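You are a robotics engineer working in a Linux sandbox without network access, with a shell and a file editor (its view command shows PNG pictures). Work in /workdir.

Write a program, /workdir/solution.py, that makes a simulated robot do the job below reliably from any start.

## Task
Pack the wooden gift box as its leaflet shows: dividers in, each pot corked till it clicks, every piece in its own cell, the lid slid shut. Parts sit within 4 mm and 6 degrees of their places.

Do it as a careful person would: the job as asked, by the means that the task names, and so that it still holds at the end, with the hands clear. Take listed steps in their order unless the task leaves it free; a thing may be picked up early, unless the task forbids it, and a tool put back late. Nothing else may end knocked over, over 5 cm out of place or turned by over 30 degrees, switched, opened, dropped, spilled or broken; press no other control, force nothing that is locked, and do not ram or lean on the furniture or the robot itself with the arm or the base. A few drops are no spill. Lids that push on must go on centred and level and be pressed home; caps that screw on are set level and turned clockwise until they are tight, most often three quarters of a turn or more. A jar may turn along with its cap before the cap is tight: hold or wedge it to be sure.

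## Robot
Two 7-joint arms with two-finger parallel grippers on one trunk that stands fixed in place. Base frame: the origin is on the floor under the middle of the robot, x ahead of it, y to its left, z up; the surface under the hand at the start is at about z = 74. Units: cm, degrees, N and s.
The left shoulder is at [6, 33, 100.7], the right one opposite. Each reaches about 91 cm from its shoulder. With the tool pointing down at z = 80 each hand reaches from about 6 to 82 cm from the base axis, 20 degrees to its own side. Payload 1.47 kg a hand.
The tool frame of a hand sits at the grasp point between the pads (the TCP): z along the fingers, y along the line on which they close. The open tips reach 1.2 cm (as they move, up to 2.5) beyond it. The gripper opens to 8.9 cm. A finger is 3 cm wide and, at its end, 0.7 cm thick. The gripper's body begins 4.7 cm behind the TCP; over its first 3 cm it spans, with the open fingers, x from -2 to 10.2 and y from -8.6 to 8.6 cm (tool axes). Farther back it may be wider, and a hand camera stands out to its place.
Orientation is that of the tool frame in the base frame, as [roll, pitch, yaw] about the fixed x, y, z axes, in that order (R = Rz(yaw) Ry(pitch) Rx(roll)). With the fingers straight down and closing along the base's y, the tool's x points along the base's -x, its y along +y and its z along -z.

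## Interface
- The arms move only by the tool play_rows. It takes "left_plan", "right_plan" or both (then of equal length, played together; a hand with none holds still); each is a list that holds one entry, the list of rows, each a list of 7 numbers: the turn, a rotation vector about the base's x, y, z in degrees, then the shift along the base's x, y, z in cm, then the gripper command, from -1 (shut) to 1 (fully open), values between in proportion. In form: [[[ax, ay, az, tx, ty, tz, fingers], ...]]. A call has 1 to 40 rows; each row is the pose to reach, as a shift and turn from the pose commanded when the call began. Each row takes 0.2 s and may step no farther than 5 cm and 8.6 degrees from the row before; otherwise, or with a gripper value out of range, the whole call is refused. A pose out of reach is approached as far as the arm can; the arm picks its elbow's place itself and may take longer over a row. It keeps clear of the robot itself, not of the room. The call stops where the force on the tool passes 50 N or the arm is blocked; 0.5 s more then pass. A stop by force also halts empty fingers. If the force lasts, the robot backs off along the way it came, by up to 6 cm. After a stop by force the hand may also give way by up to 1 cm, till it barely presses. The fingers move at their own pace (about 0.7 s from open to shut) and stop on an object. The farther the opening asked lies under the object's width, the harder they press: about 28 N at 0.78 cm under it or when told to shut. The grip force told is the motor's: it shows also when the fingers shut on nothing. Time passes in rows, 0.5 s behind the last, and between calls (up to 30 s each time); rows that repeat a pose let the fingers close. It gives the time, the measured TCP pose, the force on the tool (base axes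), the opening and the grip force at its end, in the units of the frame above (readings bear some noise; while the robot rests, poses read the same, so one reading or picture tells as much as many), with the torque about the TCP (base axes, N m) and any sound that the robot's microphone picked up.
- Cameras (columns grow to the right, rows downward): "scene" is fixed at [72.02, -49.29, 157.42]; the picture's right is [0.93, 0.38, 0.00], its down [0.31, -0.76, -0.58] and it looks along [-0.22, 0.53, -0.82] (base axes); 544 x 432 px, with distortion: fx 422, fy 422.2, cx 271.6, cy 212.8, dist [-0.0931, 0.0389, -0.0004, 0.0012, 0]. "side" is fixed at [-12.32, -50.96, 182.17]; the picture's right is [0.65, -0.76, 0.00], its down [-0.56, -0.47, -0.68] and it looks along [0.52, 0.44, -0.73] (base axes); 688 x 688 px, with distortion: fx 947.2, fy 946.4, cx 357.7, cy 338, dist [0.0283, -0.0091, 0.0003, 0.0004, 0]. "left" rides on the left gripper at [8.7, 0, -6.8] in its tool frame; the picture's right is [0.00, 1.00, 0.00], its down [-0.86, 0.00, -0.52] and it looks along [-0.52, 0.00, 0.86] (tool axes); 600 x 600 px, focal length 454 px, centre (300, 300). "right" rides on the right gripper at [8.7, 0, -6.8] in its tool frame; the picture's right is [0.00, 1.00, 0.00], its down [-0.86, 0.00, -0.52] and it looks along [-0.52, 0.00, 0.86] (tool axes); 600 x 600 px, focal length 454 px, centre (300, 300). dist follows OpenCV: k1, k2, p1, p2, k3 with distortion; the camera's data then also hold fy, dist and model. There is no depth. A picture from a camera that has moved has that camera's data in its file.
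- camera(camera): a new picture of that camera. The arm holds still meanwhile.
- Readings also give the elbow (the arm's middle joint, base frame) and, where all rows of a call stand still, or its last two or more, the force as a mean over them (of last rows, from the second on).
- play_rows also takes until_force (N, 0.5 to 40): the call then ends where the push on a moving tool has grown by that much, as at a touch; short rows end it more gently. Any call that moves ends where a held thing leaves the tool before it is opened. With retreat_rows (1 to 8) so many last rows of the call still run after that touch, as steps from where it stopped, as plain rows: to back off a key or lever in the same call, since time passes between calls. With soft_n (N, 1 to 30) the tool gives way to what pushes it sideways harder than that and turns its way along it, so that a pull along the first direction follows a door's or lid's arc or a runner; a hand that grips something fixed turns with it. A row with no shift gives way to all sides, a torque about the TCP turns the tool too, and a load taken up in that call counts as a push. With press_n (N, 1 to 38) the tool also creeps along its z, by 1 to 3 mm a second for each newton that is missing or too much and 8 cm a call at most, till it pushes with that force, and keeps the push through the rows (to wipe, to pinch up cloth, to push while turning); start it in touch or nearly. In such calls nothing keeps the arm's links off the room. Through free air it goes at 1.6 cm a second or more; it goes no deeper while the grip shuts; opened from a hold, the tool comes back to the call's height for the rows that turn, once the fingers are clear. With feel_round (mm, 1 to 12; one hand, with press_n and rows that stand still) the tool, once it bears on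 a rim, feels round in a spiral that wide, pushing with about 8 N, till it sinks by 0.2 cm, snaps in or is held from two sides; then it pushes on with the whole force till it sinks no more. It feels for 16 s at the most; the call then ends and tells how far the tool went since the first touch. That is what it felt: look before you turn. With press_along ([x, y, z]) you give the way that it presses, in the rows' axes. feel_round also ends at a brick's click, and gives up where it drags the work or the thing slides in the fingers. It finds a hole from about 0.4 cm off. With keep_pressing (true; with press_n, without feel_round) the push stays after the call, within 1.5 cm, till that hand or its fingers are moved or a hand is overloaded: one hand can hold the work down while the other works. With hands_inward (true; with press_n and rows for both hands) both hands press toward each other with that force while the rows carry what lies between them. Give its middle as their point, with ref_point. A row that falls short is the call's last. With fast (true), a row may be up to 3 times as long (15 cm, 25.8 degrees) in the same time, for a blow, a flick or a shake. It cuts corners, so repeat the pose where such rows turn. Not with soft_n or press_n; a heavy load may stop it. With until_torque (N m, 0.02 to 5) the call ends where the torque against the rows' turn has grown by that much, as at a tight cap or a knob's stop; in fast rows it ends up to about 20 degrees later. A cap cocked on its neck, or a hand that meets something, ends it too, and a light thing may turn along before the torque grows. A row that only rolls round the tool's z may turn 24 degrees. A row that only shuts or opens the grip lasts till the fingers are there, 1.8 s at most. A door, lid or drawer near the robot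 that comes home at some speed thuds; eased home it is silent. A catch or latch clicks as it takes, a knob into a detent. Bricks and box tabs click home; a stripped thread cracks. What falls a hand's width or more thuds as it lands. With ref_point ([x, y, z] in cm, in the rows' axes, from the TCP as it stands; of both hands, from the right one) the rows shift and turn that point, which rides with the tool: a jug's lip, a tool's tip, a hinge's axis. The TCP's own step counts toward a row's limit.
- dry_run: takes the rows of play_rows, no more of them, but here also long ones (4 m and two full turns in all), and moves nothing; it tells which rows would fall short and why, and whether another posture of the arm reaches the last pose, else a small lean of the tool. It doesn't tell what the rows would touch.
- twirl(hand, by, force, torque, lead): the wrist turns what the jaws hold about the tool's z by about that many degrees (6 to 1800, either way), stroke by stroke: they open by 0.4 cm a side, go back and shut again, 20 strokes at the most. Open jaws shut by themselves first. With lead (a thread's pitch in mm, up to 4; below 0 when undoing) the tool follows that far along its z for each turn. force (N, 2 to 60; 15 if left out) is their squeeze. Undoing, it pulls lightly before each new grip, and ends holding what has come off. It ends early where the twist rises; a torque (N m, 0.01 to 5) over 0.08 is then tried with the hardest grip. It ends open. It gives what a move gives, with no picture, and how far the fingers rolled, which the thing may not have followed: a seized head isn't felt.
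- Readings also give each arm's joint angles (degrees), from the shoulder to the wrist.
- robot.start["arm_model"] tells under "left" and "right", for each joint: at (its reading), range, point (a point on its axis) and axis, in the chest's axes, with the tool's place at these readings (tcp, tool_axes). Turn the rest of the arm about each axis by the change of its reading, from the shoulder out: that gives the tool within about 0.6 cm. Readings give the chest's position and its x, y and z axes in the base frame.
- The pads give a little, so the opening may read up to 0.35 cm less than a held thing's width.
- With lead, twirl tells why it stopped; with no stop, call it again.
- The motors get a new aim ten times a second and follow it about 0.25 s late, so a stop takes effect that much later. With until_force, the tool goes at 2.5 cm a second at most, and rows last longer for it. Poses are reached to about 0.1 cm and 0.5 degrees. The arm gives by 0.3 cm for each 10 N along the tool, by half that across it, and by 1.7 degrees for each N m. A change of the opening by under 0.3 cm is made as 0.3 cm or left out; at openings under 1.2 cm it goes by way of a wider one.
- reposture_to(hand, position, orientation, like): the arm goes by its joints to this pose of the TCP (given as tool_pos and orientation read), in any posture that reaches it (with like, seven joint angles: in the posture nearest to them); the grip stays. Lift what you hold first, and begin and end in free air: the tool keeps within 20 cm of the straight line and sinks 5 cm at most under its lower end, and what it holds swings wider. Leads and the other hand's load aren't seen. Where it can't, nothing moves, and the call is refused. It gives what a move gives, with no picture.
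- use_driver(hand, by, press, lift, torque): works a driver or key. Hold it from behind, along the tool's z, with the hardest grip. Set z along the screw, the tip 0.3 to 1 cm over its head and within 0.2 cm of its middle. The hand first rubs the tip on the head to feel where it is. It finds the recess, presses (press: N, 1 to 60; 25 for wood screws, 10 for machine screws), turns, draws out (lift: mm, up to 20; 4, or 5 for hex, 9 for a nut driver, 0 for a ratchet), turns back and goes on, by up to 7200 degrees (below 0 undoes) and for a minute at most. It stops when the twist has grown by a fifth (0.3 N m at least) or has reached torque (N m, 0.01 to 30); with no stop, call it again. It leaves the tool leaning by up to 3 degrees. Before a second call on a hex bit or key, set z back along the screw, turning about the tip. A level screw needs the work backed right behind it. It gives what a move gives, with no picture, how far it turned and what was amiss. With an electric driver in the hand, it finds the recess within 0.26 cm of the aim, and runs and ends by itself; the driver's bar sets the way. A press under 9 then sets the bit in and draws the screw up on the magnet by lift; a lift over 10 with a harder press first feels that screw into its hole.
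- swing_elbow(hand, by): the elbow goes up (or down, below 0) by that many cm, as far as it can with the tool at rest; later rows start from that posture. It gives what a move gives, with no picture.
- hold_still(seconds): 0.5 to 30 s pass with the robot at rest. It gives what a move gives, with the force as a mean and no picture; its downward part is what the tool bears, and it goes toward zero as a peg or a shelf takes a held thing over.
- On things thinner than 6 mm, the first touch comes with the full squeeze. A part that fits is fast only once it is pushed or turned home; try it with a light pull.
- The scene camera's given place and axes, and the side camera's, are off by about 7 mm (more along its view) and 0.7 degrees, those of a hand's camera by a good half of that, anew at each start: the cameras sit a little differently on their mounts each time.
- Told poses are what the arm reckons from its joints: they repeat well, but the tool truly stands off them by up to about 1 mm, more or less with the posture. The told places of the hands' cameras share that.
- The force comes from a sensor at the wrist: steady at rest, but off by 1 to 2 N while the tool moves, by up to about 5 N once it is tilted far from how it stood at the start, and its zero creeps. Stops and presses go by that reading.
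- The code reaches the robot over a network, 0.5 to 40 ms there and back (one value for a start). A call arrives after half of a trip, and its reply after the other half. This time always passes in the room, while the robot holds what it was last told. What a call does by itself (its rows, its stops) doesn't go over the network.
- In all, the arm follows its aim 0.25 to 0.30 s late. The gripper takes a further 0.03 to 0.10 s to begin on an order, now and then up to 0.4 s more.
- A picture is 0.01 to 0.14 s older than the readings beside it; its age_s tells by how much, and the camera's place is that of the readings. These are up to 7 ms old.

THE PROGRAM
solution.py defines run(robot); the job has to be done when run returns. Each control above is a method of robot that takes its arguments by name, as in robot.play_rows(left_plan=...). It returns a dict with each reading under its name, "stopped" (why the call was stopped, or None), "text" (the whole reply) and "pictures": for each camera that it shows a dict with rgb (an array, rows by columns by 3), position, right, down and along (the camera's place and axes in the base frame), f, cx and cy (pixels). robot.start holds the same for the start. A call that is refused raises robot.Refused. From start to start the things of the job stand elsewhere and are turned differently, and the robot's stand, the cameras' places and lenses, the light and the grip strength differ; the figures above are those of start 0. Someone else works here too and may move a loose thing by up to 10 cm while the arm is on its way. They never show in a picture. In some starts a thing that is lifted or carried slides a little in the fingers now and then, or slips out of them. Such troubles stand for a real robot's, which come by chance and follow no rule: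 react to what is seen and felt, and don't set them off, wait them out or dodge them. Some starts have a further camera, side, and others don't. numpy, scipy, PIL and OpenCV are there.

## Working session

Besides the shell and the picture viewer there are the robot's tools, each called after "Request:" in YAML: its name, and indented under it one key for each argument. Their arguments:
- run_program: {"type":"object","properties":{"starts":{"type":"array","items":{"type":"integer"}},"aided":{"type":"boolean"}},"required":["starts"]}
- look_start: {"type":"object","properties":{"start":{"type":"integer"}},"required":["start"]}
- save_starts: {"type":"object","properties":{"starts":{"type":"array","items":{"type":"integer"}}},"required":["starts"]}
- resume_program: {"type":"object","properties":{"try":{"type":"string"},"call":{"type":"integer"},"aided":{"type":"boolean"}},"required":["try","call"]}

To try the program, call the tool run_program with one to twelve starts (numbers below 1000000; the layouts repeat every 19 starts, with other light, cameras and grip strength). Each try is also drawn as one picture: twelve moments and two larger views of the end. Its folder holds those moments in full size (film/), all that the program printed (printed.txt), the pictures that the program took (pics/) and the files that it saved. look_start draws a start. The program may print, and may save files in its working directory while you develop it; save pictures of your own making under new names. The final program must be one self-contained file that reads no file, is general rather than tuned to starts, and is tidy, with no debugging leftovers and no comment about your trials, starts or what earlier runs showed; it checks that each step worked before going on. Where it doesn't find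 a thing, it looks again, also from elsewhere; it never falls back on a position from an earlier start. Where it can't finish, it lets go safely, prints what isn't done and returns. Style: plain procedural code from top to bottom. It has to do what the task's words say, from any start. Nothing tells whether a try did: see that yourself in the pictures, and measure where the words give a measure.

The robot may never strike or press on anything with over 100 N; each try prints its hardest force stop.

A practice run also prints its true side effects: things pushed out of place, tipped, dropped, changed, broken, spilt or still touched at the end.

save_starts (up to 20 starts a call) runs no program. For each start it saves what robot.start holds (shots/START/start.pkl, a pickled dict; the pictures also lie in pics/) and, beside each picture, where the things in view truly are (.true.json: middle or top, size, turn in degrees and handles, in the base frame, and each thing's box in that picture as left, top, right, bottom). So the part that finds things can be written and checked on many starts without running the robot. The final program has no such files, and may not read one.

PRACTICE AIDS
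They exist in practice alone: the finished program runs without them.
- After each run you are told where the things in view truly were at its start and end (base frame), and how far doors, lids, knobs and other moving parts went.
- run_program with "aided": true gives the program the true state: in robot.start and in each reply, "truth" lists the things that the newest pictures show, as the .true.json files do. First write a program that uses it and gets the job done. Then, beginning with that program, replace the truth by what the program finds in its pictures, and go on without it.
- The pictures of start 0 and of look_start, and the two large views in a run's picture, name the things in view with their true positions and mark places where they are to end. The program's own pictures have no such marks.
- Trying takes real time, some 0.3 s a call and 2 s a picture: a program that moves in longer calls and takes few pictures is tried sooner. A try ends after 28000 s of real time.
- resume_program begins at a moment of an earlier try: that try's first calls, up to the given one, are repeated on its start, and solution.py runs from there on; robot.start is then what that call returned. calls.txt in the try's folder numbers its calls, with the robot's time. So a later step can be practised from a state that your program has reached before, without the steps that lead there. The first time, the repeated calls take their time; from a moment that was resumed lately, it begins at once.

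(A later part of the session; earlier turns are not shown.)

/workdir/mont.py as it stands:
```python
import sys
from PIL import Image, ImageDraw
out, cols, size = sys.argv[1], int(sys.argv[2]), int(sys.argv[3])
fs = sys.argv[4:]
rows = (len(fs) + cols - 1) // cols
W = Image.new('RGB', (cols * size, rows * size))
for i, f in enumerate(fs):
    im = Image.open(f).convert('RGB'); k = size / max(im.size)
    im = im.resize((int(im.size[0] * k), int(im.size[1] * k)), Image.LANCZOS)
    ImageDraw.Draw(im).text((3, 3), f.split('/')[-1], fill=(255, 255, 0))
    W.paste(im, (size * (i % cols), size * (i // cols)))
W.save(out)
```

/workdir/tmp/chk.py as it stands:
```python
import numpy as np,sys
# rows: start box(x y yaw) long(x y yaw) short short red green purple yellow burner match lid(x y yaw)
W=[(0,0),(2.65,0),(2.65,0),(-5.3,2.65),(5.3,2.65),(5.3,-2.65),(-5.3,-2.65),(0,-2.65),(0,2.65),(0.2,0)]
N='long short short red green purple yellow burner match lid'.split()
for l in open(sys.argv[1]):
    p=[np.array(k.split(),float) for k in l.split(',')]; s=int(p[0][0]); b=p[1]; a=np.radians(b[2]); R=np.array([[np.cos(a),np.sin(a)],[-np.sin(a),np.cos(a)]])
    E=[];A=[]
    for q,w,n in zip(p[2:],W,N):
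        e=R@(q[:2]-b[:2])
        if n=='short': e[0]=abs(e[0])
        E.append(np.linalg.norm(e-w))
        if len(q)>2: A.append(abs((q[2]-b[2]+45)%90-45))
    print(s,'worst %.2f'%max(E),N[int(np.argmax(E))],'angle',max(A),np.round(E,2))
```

Request:
run_program:
  starts: [420,421,422,423,424,425,426,427,428,429]

```text
start 420: the program ran to its end; ended at 761 s after 411 calls; force stops 0; side effects: none; picture: runs/042_start420/film.png
truly, at the start (base frame, cm): gift box middle [62.4, 15.6, 77.7], turned 101.0 degrees; long divider middle [56.5, 34.1, 76.1], turned 0.0 degrees; short divider middle [56.5, 30.5, 76.1], turned 0.0 degrees; short divider middle [56.5, 26.9, 76.1], turned 0.0 degrees; red pot middle [37.6, -15.0, 76.2], turned -11.0 degrees; green pot middle [39.7, 2.6, 76.2], turned 88.0 degrees; purple pot middle [39.6, 32.9, 76.2], turned -41.0 degrees; yellow pot middle [39.3, 11.5, 76.2], turned 13.0 degrees; brass burner middle [45.0, -8.2, 76.8], turned -61.0 degrees; match holder middle [48.4, 7.9, 76.8], turned -59.0 degrees; sliding lid middle [59.5, -13.4, 75.0], turned -104.0 degrees; cork middle [45.9, -21.2, 75.0], turned -180.0 degrees; cork middle [45.2, 23.4, 75.0], turned 119.0 degrees; cork middle [51.5, 0.5, 75.0], turned -107.0 degrees; cork middle [37.4, -25.7, 75.0], turned 30.0 degrees; pin tamper middle [57.5, -31.0, 77.5], turned 0.0 degrees
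truly, at the end (base frame, cm): gift box middle [60.0, 12.1, 77.7], turned 101.0 degrees; long divider middle [60.0, 12.1, 76.3], turned 101.0 degrees; short divider middle [60.5, 9.5, 76.3], turned -169.0 degrees; short divider middle [59.5, 14.7, 76.3], turned -169.0 degrees; red pot middle [58.4, 6.5, 76.8], turned 49.0 degrees; green pot middle [56.4, 16.8, 76.8], turned 39.0 degrees; purple pot middle [61.6, 17.8, 76.8], turned -131.0 degrees; yellow pot middle [63.6, 7.4, 76.8], turned -68.0 degrees; brass burner middle [62.4, 12.5, 77.4], turned -110.0 degrees; match holder middle [57.4, 11.6, 77.4], turned -138.0 degrees; sliding lid middle [59.9, 12.3, 81.6], turned 101.0 degrees; cork middle [58.4, 6.5, 79.4], turned -120.0 degrees; cork middle [63.6, 7.4, 79.4], turned 38.0 degrees; cork middle [56.4, 16.8, 79.4], turned 174.0 degrees; cork middle [61.6, 17.8, 79.4], turned 147.0 degrees; filling plate middle [37.0, -57.0, 74.5], turned -90.0 degrees
The box is packed and shut.

start 421: the program ran to its end; ended at 933 s after 505 calls; force stops 0; side effects: none; picture: runs/042_start421/film.png
truly, at the start (base frame, cm): gift box middle [70.1, 2.8, 77.7], turned -90.0 degrees; long divider middle [66.5, 24.1, 76.1], turned 0.0 degrees; short divider middle [66.5, 20.5, 76.1], turned 0.0 degrees; short divider middle [66.5, 16.9, 76.1], turned 0.0 degrees; red pot middle [45.9, 7.3, 76.2], turned -47.0 degrees; green pot middle [48.1, 24.2, 76.2], turned -93.0 degrees; purple pot middle [53.6, 13.2, 76.2], turned 1.0 degrees; yellow pot middle [52.9, -22.7, 76.2], turned 176.0 degrees; brass burner middle [45.6, 15.8, 76.8], turned -33.0 degrees; match holder middle [45.2, -27.2, 76.8], turned -111.0 degrees; sliding lid middle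 [72.7, -25.0, 75.0], turned 82.0 degrees; cork middle [58.1, -5.6, 75.0], turned -116.0 degrees; cork middle [56.7, -28.6, 75.0], turned -167.0 degrees; cork middle [69.8, -10.9, 75.0], turned -4.0 degrees; cork middle [58.2, 7.5, 75.0], turned 145.0 degrees; mould half middle [47.3, -45.0, 76.3], turned -90.0 degrees
truly, at the end (base frame, cm): gift box middle [63.3, 2.4, 77.7], turned -101.0 degrees; long divider middle [63.3, 2.4, 76.3], turned 79.0 degrees; short divider middle [63.8, 5.0, 76.3], turned -11.0 degrees; short divider middle [62.8, -0.2, 76.3], turned -11.0 degrees; red pot middle [67.0, 7.0, 76.8], turned 30.0 degrees; green pot middle [64.9, -3.3, 76.8], turned -76.0 degrees; purple pot middle [59.8, -2.2, 76.8], turned 48.0 degrees; yellow pot middle [61.8, 8.1, 76.8], turned -65.0 degrees; brass burner middle [60.8, 2.9, 77.4], turned -35.0 degrees; match holder middle [65.9, 1.8, 77.4], turned 7.0 degrees; sliding lid middle [63.2, 2.1, 81.6], turned -102.0 degrees; cork middle [64.9, -3.3, 79.4], turned -70.0 degrees; cork middle [61.8, 8.1, 79.4], turned -38.0 degrees; cork middle [59.8, -2.2, 79.4], turned 53.0 degrees; cork middle [67.0, 7.0, 79.4], turned 52.0 degrees; mould half middle [47.3, -45.0, 76.3], turned -90.0 degrees
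truly, parts that move: mailer right front ear turns from 90 (shut) to 0 (open) degrees: -0 at the start, -0 to -0 on the way, -0 at the end
Looking again: the long divider does not sit right in the fingers.
The box is packed and shut.

start 422: the program ran to its end; ended at 776 s after 409 calls; force stops 0; side effects: none; picture: runs/042_start422/film.png
truly, at the start (base frame, cm): gift box middle [63.5, -7.5, 77.7], turned 90.0 degrees; long divider middle [61.5, 14.1, 76.1], turned 0.0 degrees; short divider middle [61.5, 10.5, 76.1], turned 0.0 degrees; short divider middle [61.5, 6.9, 76.1], turned 0.0 degrees; red pot middle [44.4, -11.8, 76.2], turned -19.0 degrees; green pot middle [45.0, 15.8, 76.2], turned 137.0 degrees; purple pot middle [40.3, 5.8, 76.2], turned -17.0 degrees; yellow pot middle [41.0, -22.7, 76.2], turned 175.0 degrees; brass burner middle [51.0, -21.0, 76.8], turned 97.0 degrees; match holder middle [52.6, -30.2, 76.8], turned -51.0 degrees; sliding lid middle [69.3, -29.0, 75.0], turned -87.0 degrees; cork middle [56.1, -45.0, 75.0], turned -64.0 degrees; cork middle [39.9, -31.1, 75.0], turned 60.0 degrees; cork middle [51.5, -37.6, 75.0], turned -171.0 degrees; cork middle [54.0, -13.1, 75.0], turned -101.0 degrees; sandal packet middle [48.5, 25.5, 75.1], turned -87.0 degrees
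truly, at the end (base frame, cm): gift box middle [58.1, -6.5, 77.7], turned 89.0 degrees; long divider middle [58.1, -6.5, 76.3], turned 89.0 degrees; short divider middle [58.1, -9.1, 76.3], turned 179.0 degrees; short divider middle [58.1, -3.8, 76.3], turned 179.0 degrees; red pot middle [55.5, -11.6, 76.8], turned 28.0 degrees; green pot middle [55.5, -1.1, 76.8], turned 147.0 degrees; purple pot middle [60.9, -1.2, 76.8], turned 16.0 degrees; yellow pot middle [60.7, -11.8, 76.8], turned -127.0 degrees; brass burner middle [60.9, -6.4, 77.4], turned 66.0 degrees; match holder middle [55.6, -6.4, 77.4], turned 18.0 degrees; sliding lid middle [58.1, -6.2, 81.6], turned 89.0 degrees; cork middle [60.9, -1.2, 79.4], turned -12.0 degrees; cork middle [55.5, -11.6, 79.4], turned 117.0 degrees; cork middle [60.7, -11.8, 79.4], turned -93.0 degrees; cork middle [55.5, -1.1, 79.4], turned -51.0 degrees; mould half middle [42.3, -55.0, 76.3], turned -90.0 degrees
truly, parts that move: mailer front wall turns from 90 (shut) to 0 (open) degrees: 0 at the start, 0 to 0 on the way, 0 at the end
The box is packed and shut.

start 423: the program ran to its end; ended at 849 s after 447 calls; force stops 0; side effects: none; picture: runs/042_start423/film.png
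truly, at the start (base frame, cm): gift box middle [69.8, -9.9, 77.7], turned -61.0 degrees; long divider middle [66.5, 14.1, 76.1], turned 0.0 degrees; short divider middle [66.5, 10.5, 76.1], turned 0.0 degrees; short divider middle [66.5, 6.9, 76.1], turned 0.0 degrees; red pot middle [52.6, 11.4, 76.2], turned 140.0 degrees; green pot middle [44.3, 14.8, 76.2], turned 57.0 degrees; purple pot middle [49.7, 3.3, 76.2], turned 52.0 degrees; yellow pot middle [54.7, -6.5, 76.2], turned -60.0 degrees; brass burner middle [49.2, -23.4, 76.8], turned -117.0 degrees; match holder middle [52.3, -14.8, 76.8], turned -44.0 degrees; sliding lid middle [62.8, -30.7, 75.0], turned 92.0 degrees; cork middle [48.9, -44.9, 75.0], turned 18.0 degrees; cork middle [45.9, -11.0, 75.0], turned 111.0 degrees; cork middle [42.9, -1.3, 75.0], turned 147.0 degrees; cork middle [49.1, -31.7, 75.0], turned -166.0 degrees; sandal packet middle [53.5, 25.5, 75.1], turned -87.0 degrees
truly, at the end (base frame, cm): gift box middle [57.9, -3.9, 77.7], turned -62.0 degrees; long divider middle [57.9, -4.0, 76.3], turned -62.0 degrees; short divider middle [56.7, -1.6, 76.3], turned 28.0 degrees; short divider middle [59.2, -6.3, 76.3], turned 28.0 degrees; red pot middle [57.8, 2.0, 76.8], turned -162.0 degrees; green pot middle [62.7, -7.3, 76.8], turned 33.0 degrees; purple pot middle [58.1, -9.9, 76.8], turned 111.0 degrees; yellow pot middle [53.2, -0.5, 76.8], turned -21.0 degrees; brass burner middle [55.7, -5.2, 77.4], turned -28.0 degrees; match holder middle [60.4, -2.7, 77.4], turned -46.0 degrees; sliding lid middle [58.1, -4.1, 81.6], turned -62.0 degrees; cork middle [58.1, -9.9, 79.4], turned 137.0 degrees; cork middle [62.7, -7.3, 79.4], turned 167.0 degrees; cork middle [57.8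, 2.0, 79.4], turned -65.0 degrees; cork middle [53.2, -0.5, 79.4], turned -8.0 degrees; mould half middle [47.3, -55.0, 76.3], turned -90.0 degrees
truly, parts that move: mailer right outer wall turns from 90 (shut) to 0 (open) degrees: -0 at the start, -0 to -0 on the way, -0 at the end; mailer front wall turns from 90 (shut) to 0 (open) degrees: 0 at the start, 0 to 0 on the way, 0 at the end
The box is packed and shut.

start 424: the program ran to its end; ended at 969 s after 553 calls; force stops 0; side effects: none; picture: runs/042_start424/film.png
truly, at the start (base frame, cm): gift box middle [54.2, 0.3, 77.7], turned -104.0 degrees; long divider middle [51.5, 19.1, 76.1], turned 0.0 degrees; short divider middle [51.5, 15.5, 76.1], turned 0.0 degrees; short divider middle [51.5, 11.9, 76.1], turned 0.0 degrees; red pot middle [41.9, 8.1, 76.2], turned -92.0 degrees; green pot middle [30.4, 33.5, 76.2], turned -177.0 degrees; purple pot middle [40.5, -6.4, 76.2], turned 170.0 degrees; yellow pot middle [33.4, -4.2, 76.2], turned -65.0 degrees; brass burner middle [41.0, -19.3, 76.8], turned 30.0 degrees; match holder middle [31.1, 8.5, 76.8], turned 27.0 degrees; sliding lid middle [53.1, -29.3, 75.0], turned 180.0 degrees; cork middle [38.9, -28.1, 75.0], turned 88.0 degrees; cork middle [32.5, -28.4, 75.0], turned -61.0 degrees; cork middle [33.8, -22.4, 75.0], turned -129.0 degrees; cork middle [56.3, -19.1, 75.0], turned -39.0 degrees; pin tamper middle [52.5, -46.0, 77.5], turned 0.0 degrees
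truly, at the end (base frame, cm): gift box middle [54.3, -1.7, 77.7], turned -105.0 degrees; long divider middle [54.4, -1.7, 76.3], turned -105.0 degrees; short divider middle [55.0, 0.8, 76.3], turned -15.0 degrees; short divider middle [53.7, -4.3, 76.3], turned -15.0 degrees; red pot middle [58.2, 2.7, 76.8], turned -76.0 degrees; green pot middle [55.6, -7.5, 76.8], turned 147.0 degrees; purple pot middle [50.4, -6.2, 76.8], turned -173.0 degrees; yellow pot middle [53.0, 4.0, 76.8], turned -47.0 degrees; brass burner middle [51.8, -1.1, 77.4], turned 65.0 degrees; match holder middle [57.0, -2.3, 77.4], turned 21.0 degrees; sliding lid middle [54.3, -1.9, 81.6], turned -105.0 degrees; cork middle [50.4, -6.2, 79.4], turned 47.0 degrees; cork middle [53.0, 4.0, 79.4], turned 47.0 degrees; cork middle [55.6, -7.5, 79.4], turned 172.0 degrees; cork middle [58.2, 2.7, 79.4], turned 29.0 degrees; mould half middle [32.3, -50.0, 76.3], turned -90.0 degrees
truly, parts that move: mailer right front ear turns from 90 (shut) to 0 (open) degrees: -0 at the start, -0 to -0 on the way, -0 at the end
Looking again: the green pot is not where it was.
The box is packed and shut.

start 425: the program ran to its end; ended at 2219 s after 1228 calls; force stops 0; side effects: gift pot purple on the floor; gift cork3 on the floor; picture: runs/042_start425/film.png
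truly, at the start (base frame, cm): gift box middle [63.1, -9.3, 77.7], turned -53.0 degrees; long divider middle [61.5, 19.1, 76.1], turned 0.0 degrees; short divider middle [61.5, 15.5, 76.1], turned 0.0 degrees; short divider middle [61.5, 11.9, 76.1], turned 0.0 degrees; red pot middle [47.7, -0.9, 76.2], turned -59.0 degrees; green pot middle [41.9, 11.1, 76.2], turned -77.0 degrees; purple pot middle [36.9, -11.9, 76.2], turned 1.0 degrees; yellow pot middle [46.4, -10.6, 76.2], turned 37.0 degrees; brass burner middle [41.0, -35.8, 76.8], turned 82.0 degrees; match holder middle [49.4, -34.3, 76.8], turned -7.0 degrees; sliding lid middle [65.0, -32.3, 75.0], turned 52.0 degrees; cork middle [49.0, 14.9, 75.0], turned -175.0 degrees; cork middle [56.8, 6.2, 75.0], turned 47.0 degrees; cork middle [44.7, -18.6, 75.0], turned -113.0 degrees; cork middle [39.0, -24.2, 75.0], turned 6.0 degrees; sandal packet middle [48.5, 30.5, 75.1], turned -87.0 degrees
truly, at the end (base frame, cm): gift box middle [58.1, -5.8, 77.7], turned -90.0 degrees; long divider middle [58.1, -5.9, 76.3], turned 90.0 degrees; short divider middle [58.1, -3.2, 76.3], turned 0.0 degrees; short divider middle [58.1, -8.5, 76.3], turned 0.0 degrees; red pot middle [60.7, -0.6, 76.8], turned -51.0 degrees; green pot middle [60.9, -11.1, 76.8], turned -65.0 degrees; purple pot middle [30.6, -27.1, 2.1], turned 123.0 degrees; yellow pot middle [55.5, -0.6, 76.8], turned 46.0 degrees; brass burner middle [55.5, -5.9, 77.4], turned 162.0 degrees; match holder middle [60.8, -5.9, 77.4], turned -123.0 degrees; sliding lid middle [65.0, -32.3, 75.0], turned 52.0 degrees; cork middle [60.9, -11.1, 79.4], turned 116.0 degrees; cork middle [60.7, -0.6, 79.4], turned -45.0 degrees; cork middle [55.5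, -0.6, 79.4], turned -4.0 degrees; cork middle [28.4, -28.4, 2.0], turned -60.0 degrees; mould half middle [42.3, -50.0, 76.3], turned -90.0 degrees
truly, parts that move: mailer right front ear turns from 90 (shut) to 0 (open) degrees: -0 at the start, -0 to -0 on the way, -0 at the end
Looking again: the match holder slipped out of the fingers.
Looking again: the purple pot slipped out of the fingers.
Looking again: the purple pot was not found.
Looking again: the purple pot was not found.
Looking again: the purple pot was not found.
Looking again: the purple pot was not found.
Not done: purple pot, lid.

start 426: the program ran to its end; ended at 722 s after 407 calls; force stops 0; side effects: none; picture: runs/042_start426/film.png
truly, at the start (base frame, cm): gift box middle [64.2, 11.8, 77.7], turned -92.0 degrees; long divider middle [61.5, 34.1, 76.1], turned 0.0 degrees; short divider middle [61.5, 30.5, 76.1], turned 0.0 degrees; short divider middle [61.5, 26.9, 76.1], turned 0.0 degrees; red pot middle [40.0, 14.3, 76.2], turned -64.0 degrees; green pot middle [49.1, 33.4, 76.2], turned 17.0 degrees; purple pot middle [44.8, 24.7, 76.2], turned 127.0 degrees; yellow pot middle [53.2, 5.9, 76.2], turned 115.0 degrees; brass burner middle [45.2, -0.3, 76.8], turned 148.0 degrees; match holder middle [52.1, 26.4, 76.8], turned -20.0 degrees; sliding lid middle [62.3, -7.8, 75.0], turned 22.0 degrees; cork middle [39.0, -0.4, 75.0], turned 100.0 degrees; cork middle [41.6, -15.5, 75.0], turned -2.0 degrees; cork middle [47.0, -11.4, 75.0], turned 88.0 degrees; cork middle [39.7, -10.0, 75.0], turned -43.0 degrees; sandal packet middle [48.5, 45.5, 75.1], turned -87.0 degrees
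truly, at the end (base frame, cm): gift box middle [60.2, 12.1, 77.7], turned -92.0 degrees; long divider middle [60.2, 12.1, 76.3], turned -92.0 degrees; short divider middle [60.4, 14.7, 76.3], turned -2.0 degrees; short divider middle [60.2, 9.4, 76.3], turned -2.0 degrees; red pot middle [63.1, 17.3, 76.8], turned 25.0 degrees; green pot middle [62.7, 6.8, 76.8], turned 85.0 degrees; purple pot middle [57.5, 6.8, 76.8], turned -145.0 degrees; yellow pot middle [57.7, 17.4, 76.8], turned 120.0 degrees; brass burner middle [57.6, 12.2, 77.4], turned 87.0 degrees; match holder middle [62.9, 12.0, 77.4], turned -11.0 degrees; sliding lid middle [60.2, 11.8, 81.6], turned -92.0 degrees; cork middle [63.1, 17.3, 79.4], turned -92.0 degrees; cork middle [57.5, 6.8, 79.4], turned 134.0 degrees; cork middle [57.7, 17.4, 79.4], turned -153.0 degrees; cork middle [62.7, 6.8, 79.4], turned 12.0 degrees; filling plate middle [42.0, -57.0, 74.5], turned -90.0 degrees
truly, parts that move: mailer right front ear turns from 90 (shut) to 0 (open) degrees: -0 at the start, -0 to -0 on the way, -0 at the end
The box is packed and shut.

start 427: the program ran to its end; ended at 795 s after 430 calls; force stops 0; side effects: none; picture: runs/042_start427/film.png
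truly, at the start (base frame, cm): gift box middle [53.6, -7.5, 77.7], turned 86.0 degrees; long divider middle [56.5, 14.1, 76.1], turned 0.0 degrees; short divider middle [56.5, 10.5, 76.1], turned 0.0 degrees; short divider middle [56.5, 6.9, 76.1], turned 0.0 degrees; red pot middle [47.2, 18.8, 76.2], turned -34.0 degrees; green pot middle [44.9, 6.9, 76.2], turned -136.0 degrees; purple pot middle [35.7, 20.8, 76.2], turned 91.0 degrees; yellow pot middle [35.4, -16.3, 76.2], turned -122.0 degrees; brass burner middle [37.0, 1.5, 76.8], turned -42.0 degrees; match holder middle [67.5, -18.1, 76.8], turned -146.0 degrees; sliding lid middle [62.3, -35.4, 75.0], turned -102.0 degrees; cork middle [38.4, -6.0, 75.0], turned -79.0 degrees; cork middle [48.0, -33.8, 75.0], turned -83.0 degrees; cork middle [48.8, -22.5, 75.0], turned -119.0 degrees; cork middle [36.0, -43.5, 75.0], turned 121.0 degrees; sandal packet middle [43.5, 25.5, 75.1], turned -87.0 degrees
truly, at the end (base frame, cm): gift box middle [53.6, -7.9, 77.7], turned 86.0 degrees; long divider middle [53.6, -7.9, 76.3], turned 86.0 degrees; short divider middle [53.4, -10.5, 76.3], turned -4.0 degrees; short divider middle [53.8, -5.2, 76.3], turned -4.0 degrees; red pot middle [50.6, -12.8, 76.8], turned -122.0 degrees; green pot middle [51.5, -2.3, 76.8], turned -108.0 degrees; purple pot middle [56.7, -2.8, 76.8], turned 86.0 degrees; yellow pot middle [55.9, -13.4, 76.8], turned -155.0 degrees; brass burner middle [56.4, -8.1, 77.4], turned -16.0 degrees; match holder middle [51.1, -7.7, 77.4], turned -90.0 degrees; sliding lid middle [53.6, -7.7, 81.6], turned 86.0 degrees; cork middle [50.6, -12.8, 79.4], turned -137.0 degrees; cork middle [55.9, -13.4, 79.4], turned -86.0 degrees; cork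 middle [51.5, -2.3, 79.4], turned -52.0 degrees; cork middle [56.7, -2.8, 79.4], turned -156.0 degrees; mould half middle [37.3, -55.0, 76.3], turned -90.0 degrees
truly, parts that move: mailer front wall turns from 90 (shut) to 0 (open) degrees: 0 at the start, 0 to 0 on the way, 0 at the end
Looking again: the yellow pot slipped out of the fingers.
The box is packed and shut.

start 428: the program ran to its end; ended at 861 s after 453 calls; force stops 0; side effects: none; picture: runs/042_start428/film.png
truly, at the start (base frame, cm): gift box middle [65.3, -9.5, 77.7], turned 8.0 degrees; long divider middle [61.5, 14.1, 76.1], turned 0.0 degrees; short divider middle [61.5, 10.5, 76.1], turned 0.0 degrees; short divider middle [61.5, 6.9, 76.1], turned 0.0 degrees; red pot middle [42.9, -10.7, 76.2], turned 178.0 degrees; green pot middle [42.7, 1.6, 76.2], turned -157.0 degrees; purple pot middle [50.8, 0.9, 76.2], turned 49.0 degrees; yellow pot middle [45.5, 11.2, 76.2], turned 12.0 degrees; brass burner middle [72.5, -29.5, 76.8], turned -3.0 degrees; match holder middle [47.0, -30.5, 76.8], turned -67.0 degrees; sliding lid middle [60.4, -33.1, 75.0], turned -85.0 degrees; cork middle [49.8, -22.2, 75.0], turned 175.0 degrees; cork middle [50.2, -16.3, 75.0], turned 84.0 degrees; cork middle [47.9, -37.5, 75.0], turned -152.0 degrees; cork middle [49.0, -9.4, 75.0], turned 155.0 degrees; sandal packet middle [48.5, 25.5, 75.1], turned -87.0 degrees
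truly, at the end (base frame, cm): gift box middle [60.1, -6.1, 77.7], turned 80.0 degrees; long divider middle [60.1, -6.0, 76.3], turned -100.0 degrees; short divider middle [59.7, -8.7, 76.3], turned 170.0 degrees; short divider middle [60.6, -3.4, 76.3], turned 170.0 degrees; red pot middle [56.6, -10.8, 76.8], turned -159.0 degrees; green pot middle [58.4, -0.3, 76.8], turned -137.0 degrees; purple pot middle [63.6, -1.3, 76.8], turned 49.0 degrees; yellow pot middle [61.7, -11.5, 76.8], turned 32.0 degrees; brass burner middle [62.6, -6.5, 77.4], turned 17.0 degrees; match holder middle [57.5, -5.6, 77.4], turned -6.0 degrees; sliding lid middle [60.1, -5.8, 81.6], turned 80.0 degrees; cork middle [58.4, -0.3, 79.4], turned -134.0 degrees; cork middle [56.6, -10.8, 79.4], turned 106.0 degrees; cork middle [63.6, -1.3, 79.4], turned -83.0 degrees; cork middle [61.7, -11.5, 79.4], turned 94.0 degrees; mould half middle [42.3, -55.0, 76.3], turned -90.0 degrees
truly, parts that move: mailer right front ear turns from 90 (shut) to 0 (open) degrees: -0 at the start, -0 to -0 on the way, -0 at the end; mailer front wall turns from 90 (shut) to 0 (open) degrees: 0 at the start, 0 to 0 on the way, 0 at the end
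The box is packed and shut.

start 429: the program ran to its end; ended at 783 s after 424 calls; force stops 0; side effects: none; picture: runs/042_start429/film.png
truly, at the start (base frame, cm): gift box middle [60.1, 15.0, 77.7], turned -91.0 degrees; long divider middle [66.5, 34.1, 76.1], turned 0.0 degrees; short divider middle [66.5, 30.5, 76.1], turned 0.0 degrees; short divider middle [66.5, 26.9, 76.1], turned 0.0 degrees; red pot middle [44.7, 20.7, 76.2], turned 61.0 degrees; green pot middle [53.0, 28.4, 76.2], turned -81.0 degrees; purple pot middle [50.9, 38.3, 76.2], turned -80.0 degrees; yellow pot middle [74.3, 15.0, 76.2], turned -24.0 degrees; brass burner middle [78.0, 5.8, 76.8], turned 53.0 degrees; match holder middle [60.3, -6.4, 76.8], turned 162.0 degrees; sliding lid middle [76.7, -14.6, 75.0], turned -128.0 degrees; cork middle [63.2, 0.3, 75.0], turned -20.0 degrees; cork middle [48.0, 2.6, 75.0], turned 26.0 degrees; cork middle [67.9, 2.3, 75.0], turned 1.0 degrees; cork middle [54.3, 1.6, 75.0], turned -93.0 degrees; sandal packet middle [53.5, 45.5, 75.1], turned -87.0 degrees
truly, at the end (base frame, cm): gift box middle [60.4, 14.3, 77.7], turned -91.0 degrees; long divider middle [60.4, 14.2, 76.3], turned -91.0 degrees; short divider middle [60.4, 16.9, 76.3], turned -1.0 degrees; short divider middle [60.3, 11.6, 76.3], turned -1.0 degrees; red pot middle [63.1, 19.4, 76.8], turned 147.0 degrees; green pot middle [63.0, 8.9, 76.8], turned -2.0 degrees; purple pot middle [57.7, 9.0, 76.8], turned -131.0 degrees; yellow pot middle [57.8, 19.6, 76.8], turned 66.0 degrees; brass burner middle [57.8, 14.3, 77.4], turned 12.0 degrees; match holder middle [63.1, 14.1, 77.4], turned -109.0 degrees; sliding lid middle [60.3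, 14.0, 81.6], turned -91.0 degrees; cork middle [57.8, 19.6, 79.4], turned 98.0 degrees; cork middle [63.1, 19.4, 79.4], turned 171.0 degrees; cork middle [57.7, 9.0, 79.4], turned -29.0 degrees; cork middle [63.0, 8.9, 79.4], turned 7.0 degrees; filling plate middle [47.0, -57.0, 74.5], turned -90.0 degrees
truly, parts that move: mailer right front ear turns from 90 (shut) to 0 (open) degrees: -0 at the start, -0 to -0 on the way, -0 at the end
The box is packed and shut.
```

```bash
cd /workdir; cat > tmp/e042.txt <<'E'
420,60.0 12.1 101,60.0 12.1 101,60.5 9.5 -169,59.5 14.7 -169,58.4 6.5,56.4 16.8,61.6 17.8,63.6 7.4,62.4 12.5,57.4 11.6,59.9 12.3 101
421,63.3 2.4 -101,63.3 2.4 79,63.8 5.0 -11,62.8 -0.2 -11,67.0 7.0,64.9 -3.3,59.8 -2.2,61.8 8.1,60.8 2.9,65.9 1.8,63.2 2.1 -102
422,58.1 -6.5 89,58.1 -6.5 89,58.1 -9.1 179,58.1 -3.8 179,55.5 -11.6,55.5 -1.1,60.9 -1.2,60.7 -11.8,60.9 -6.4,55.6 -6.4,58.1 -6.2 89
423,57.9 -3.9 -62,57.9 -4.0 -62,56.7 -1.6 28,59.2 -6.3 28,57.8 2.0,62.7 -7.3,58.1 -9.9,53.2 -0.5,55.7 -5.2,60.4 -2.7,58.1 -4.1 -62
424,54.3 -1.7 -105,54.4 -1.7 -105,55.0 0.8 -15,53.7 -4.3 -15,58.2 2.7,55.6 -7.5,50.4 -6.2,53.0 4.0,51.8 -1.1,57.0 -2.3,54.3 -1.9 -105
426,60.2 12.1 -92,60.2 12.1 -92,60.4 14.7 -2,60.2 9.4 -2,63.1 17.3,62.7 6.8,57.5 6.8,57.7 17.4,57.6 12.2,62.9 12.0,60.2 11.8 -92
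427,53.6 -7.9 86,53.6 -7.9 86,53.4 -10.5 -4,53.8 -5.2 -4,50.6 -12.8,51.5 -2.3,56.7 -2.8,55.9 -13.4,56.4 -8.1,51.1 -7.7,53.6 -7.7 86
428,60.1 -6.1 80,60.1 -6.0 -100,59.7 -8.7 170,60.6 -3.4 170,56.6 -10.8,58.4 -0.3,63.6 -1.3,61.7 -11.5,62.6 -6.5,57.5 -5.6,60.1 -5.8 80
429,60.4 14.3 -91,60.4 14.2 -91,60.4 16.9 -1,60.3 11.6 -1,63.1 19.4,63.0 8.9,57.7 9.0,57.8 19.6,57.8 14.3,63.1 14.1,60.3 14.0 -91
E
python3 tmp/chk.py tmp/e042.txt; F=""; for s in 420 421 422 423 424 426 427 428 429; do F="$F $(ls runs/042_start$s/pics/*.png | sort -V | tail -1)"; done; python3 mont.py tmp/m.png 3 360 $F; cmp solution.py tmp/final_c.py && cmp solution.py runs/042_start420/solution.py && echo same
```

```text
420 worst 0.23 burner angle 0.0 [0.   0.01 0.01 0.11 0.01 0.01 0.01 0.23 0.01 0.06]
421 worst 0.15 purple angle 1.0 [0.   0.01 0.01 0.13 0.01 0.15 0.09 0.1  0.09 0.12]
422 worst 0.21 burner angle 0.0 [0.   0.07 0.07 0.21 0.07 0.07 0.06 0.21 0.16 0.1 ]
423 worst 0.17 match angle 0.0 [0.1  0.06 0.08 0.05 0.05 0.09 0.13 0.15 0.17 0.11]
424 worst 0.16 match angle 0.0 [0.1  0.06 0.09 0.05 0.11 0.07 0.15 0.1  0.16 0.05]
426 worst 0.16 purple angle 0.0 [0.   0.12 0.11 0.07 0.1  0.16 0.1  0.05 0.05 0.1 ]
427 worst 0.22 green angle 0.0 [0.   0.05 0.06 0.2  0.22 0.09 0.04 0.16 0.14 0.01]
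428 worst 0.29 yellow angle 0.0 [0.1  0.06 0.1  0.07 0.12 0.05 0.29 0.13 0.04 0.11]
429 worst 0.16 match angle 0.0 [0.1  0.07 0.07 0.16 0.07 0.06 0.06 0.07 0.16 0.14]
same
```

View /workdir/tmp/m.png

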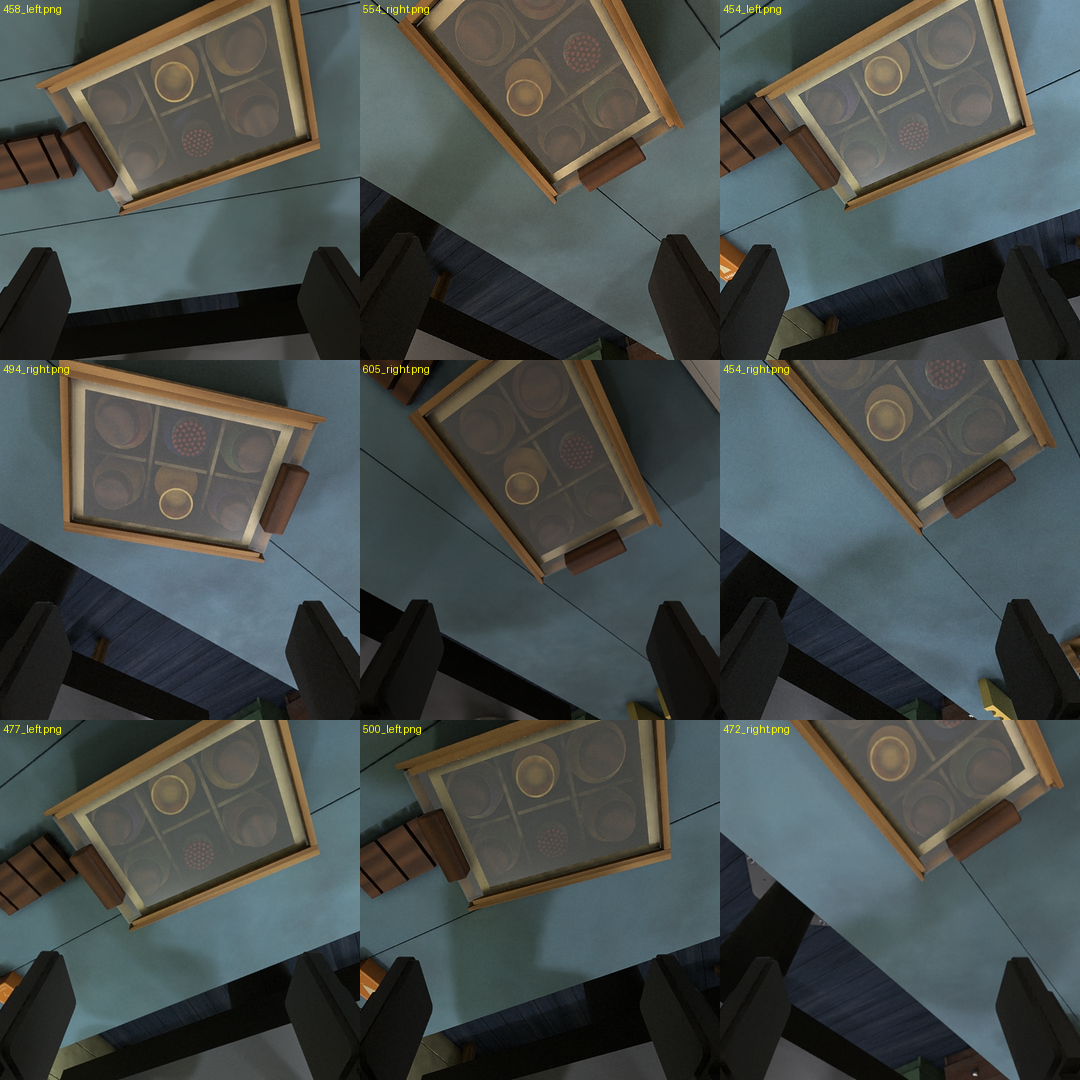

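View /workdir/runs/042_start425/film.png

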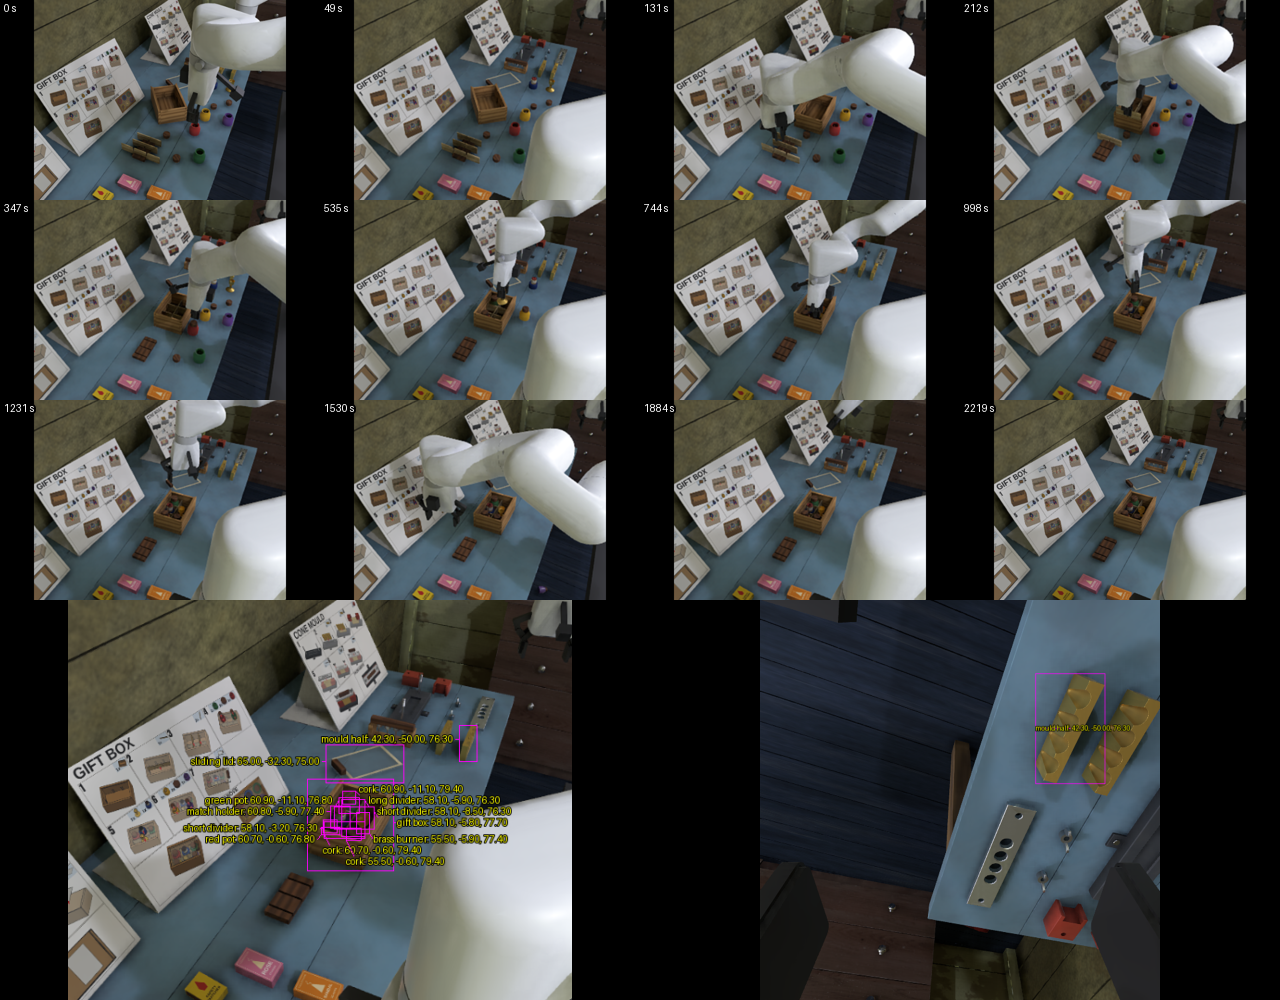

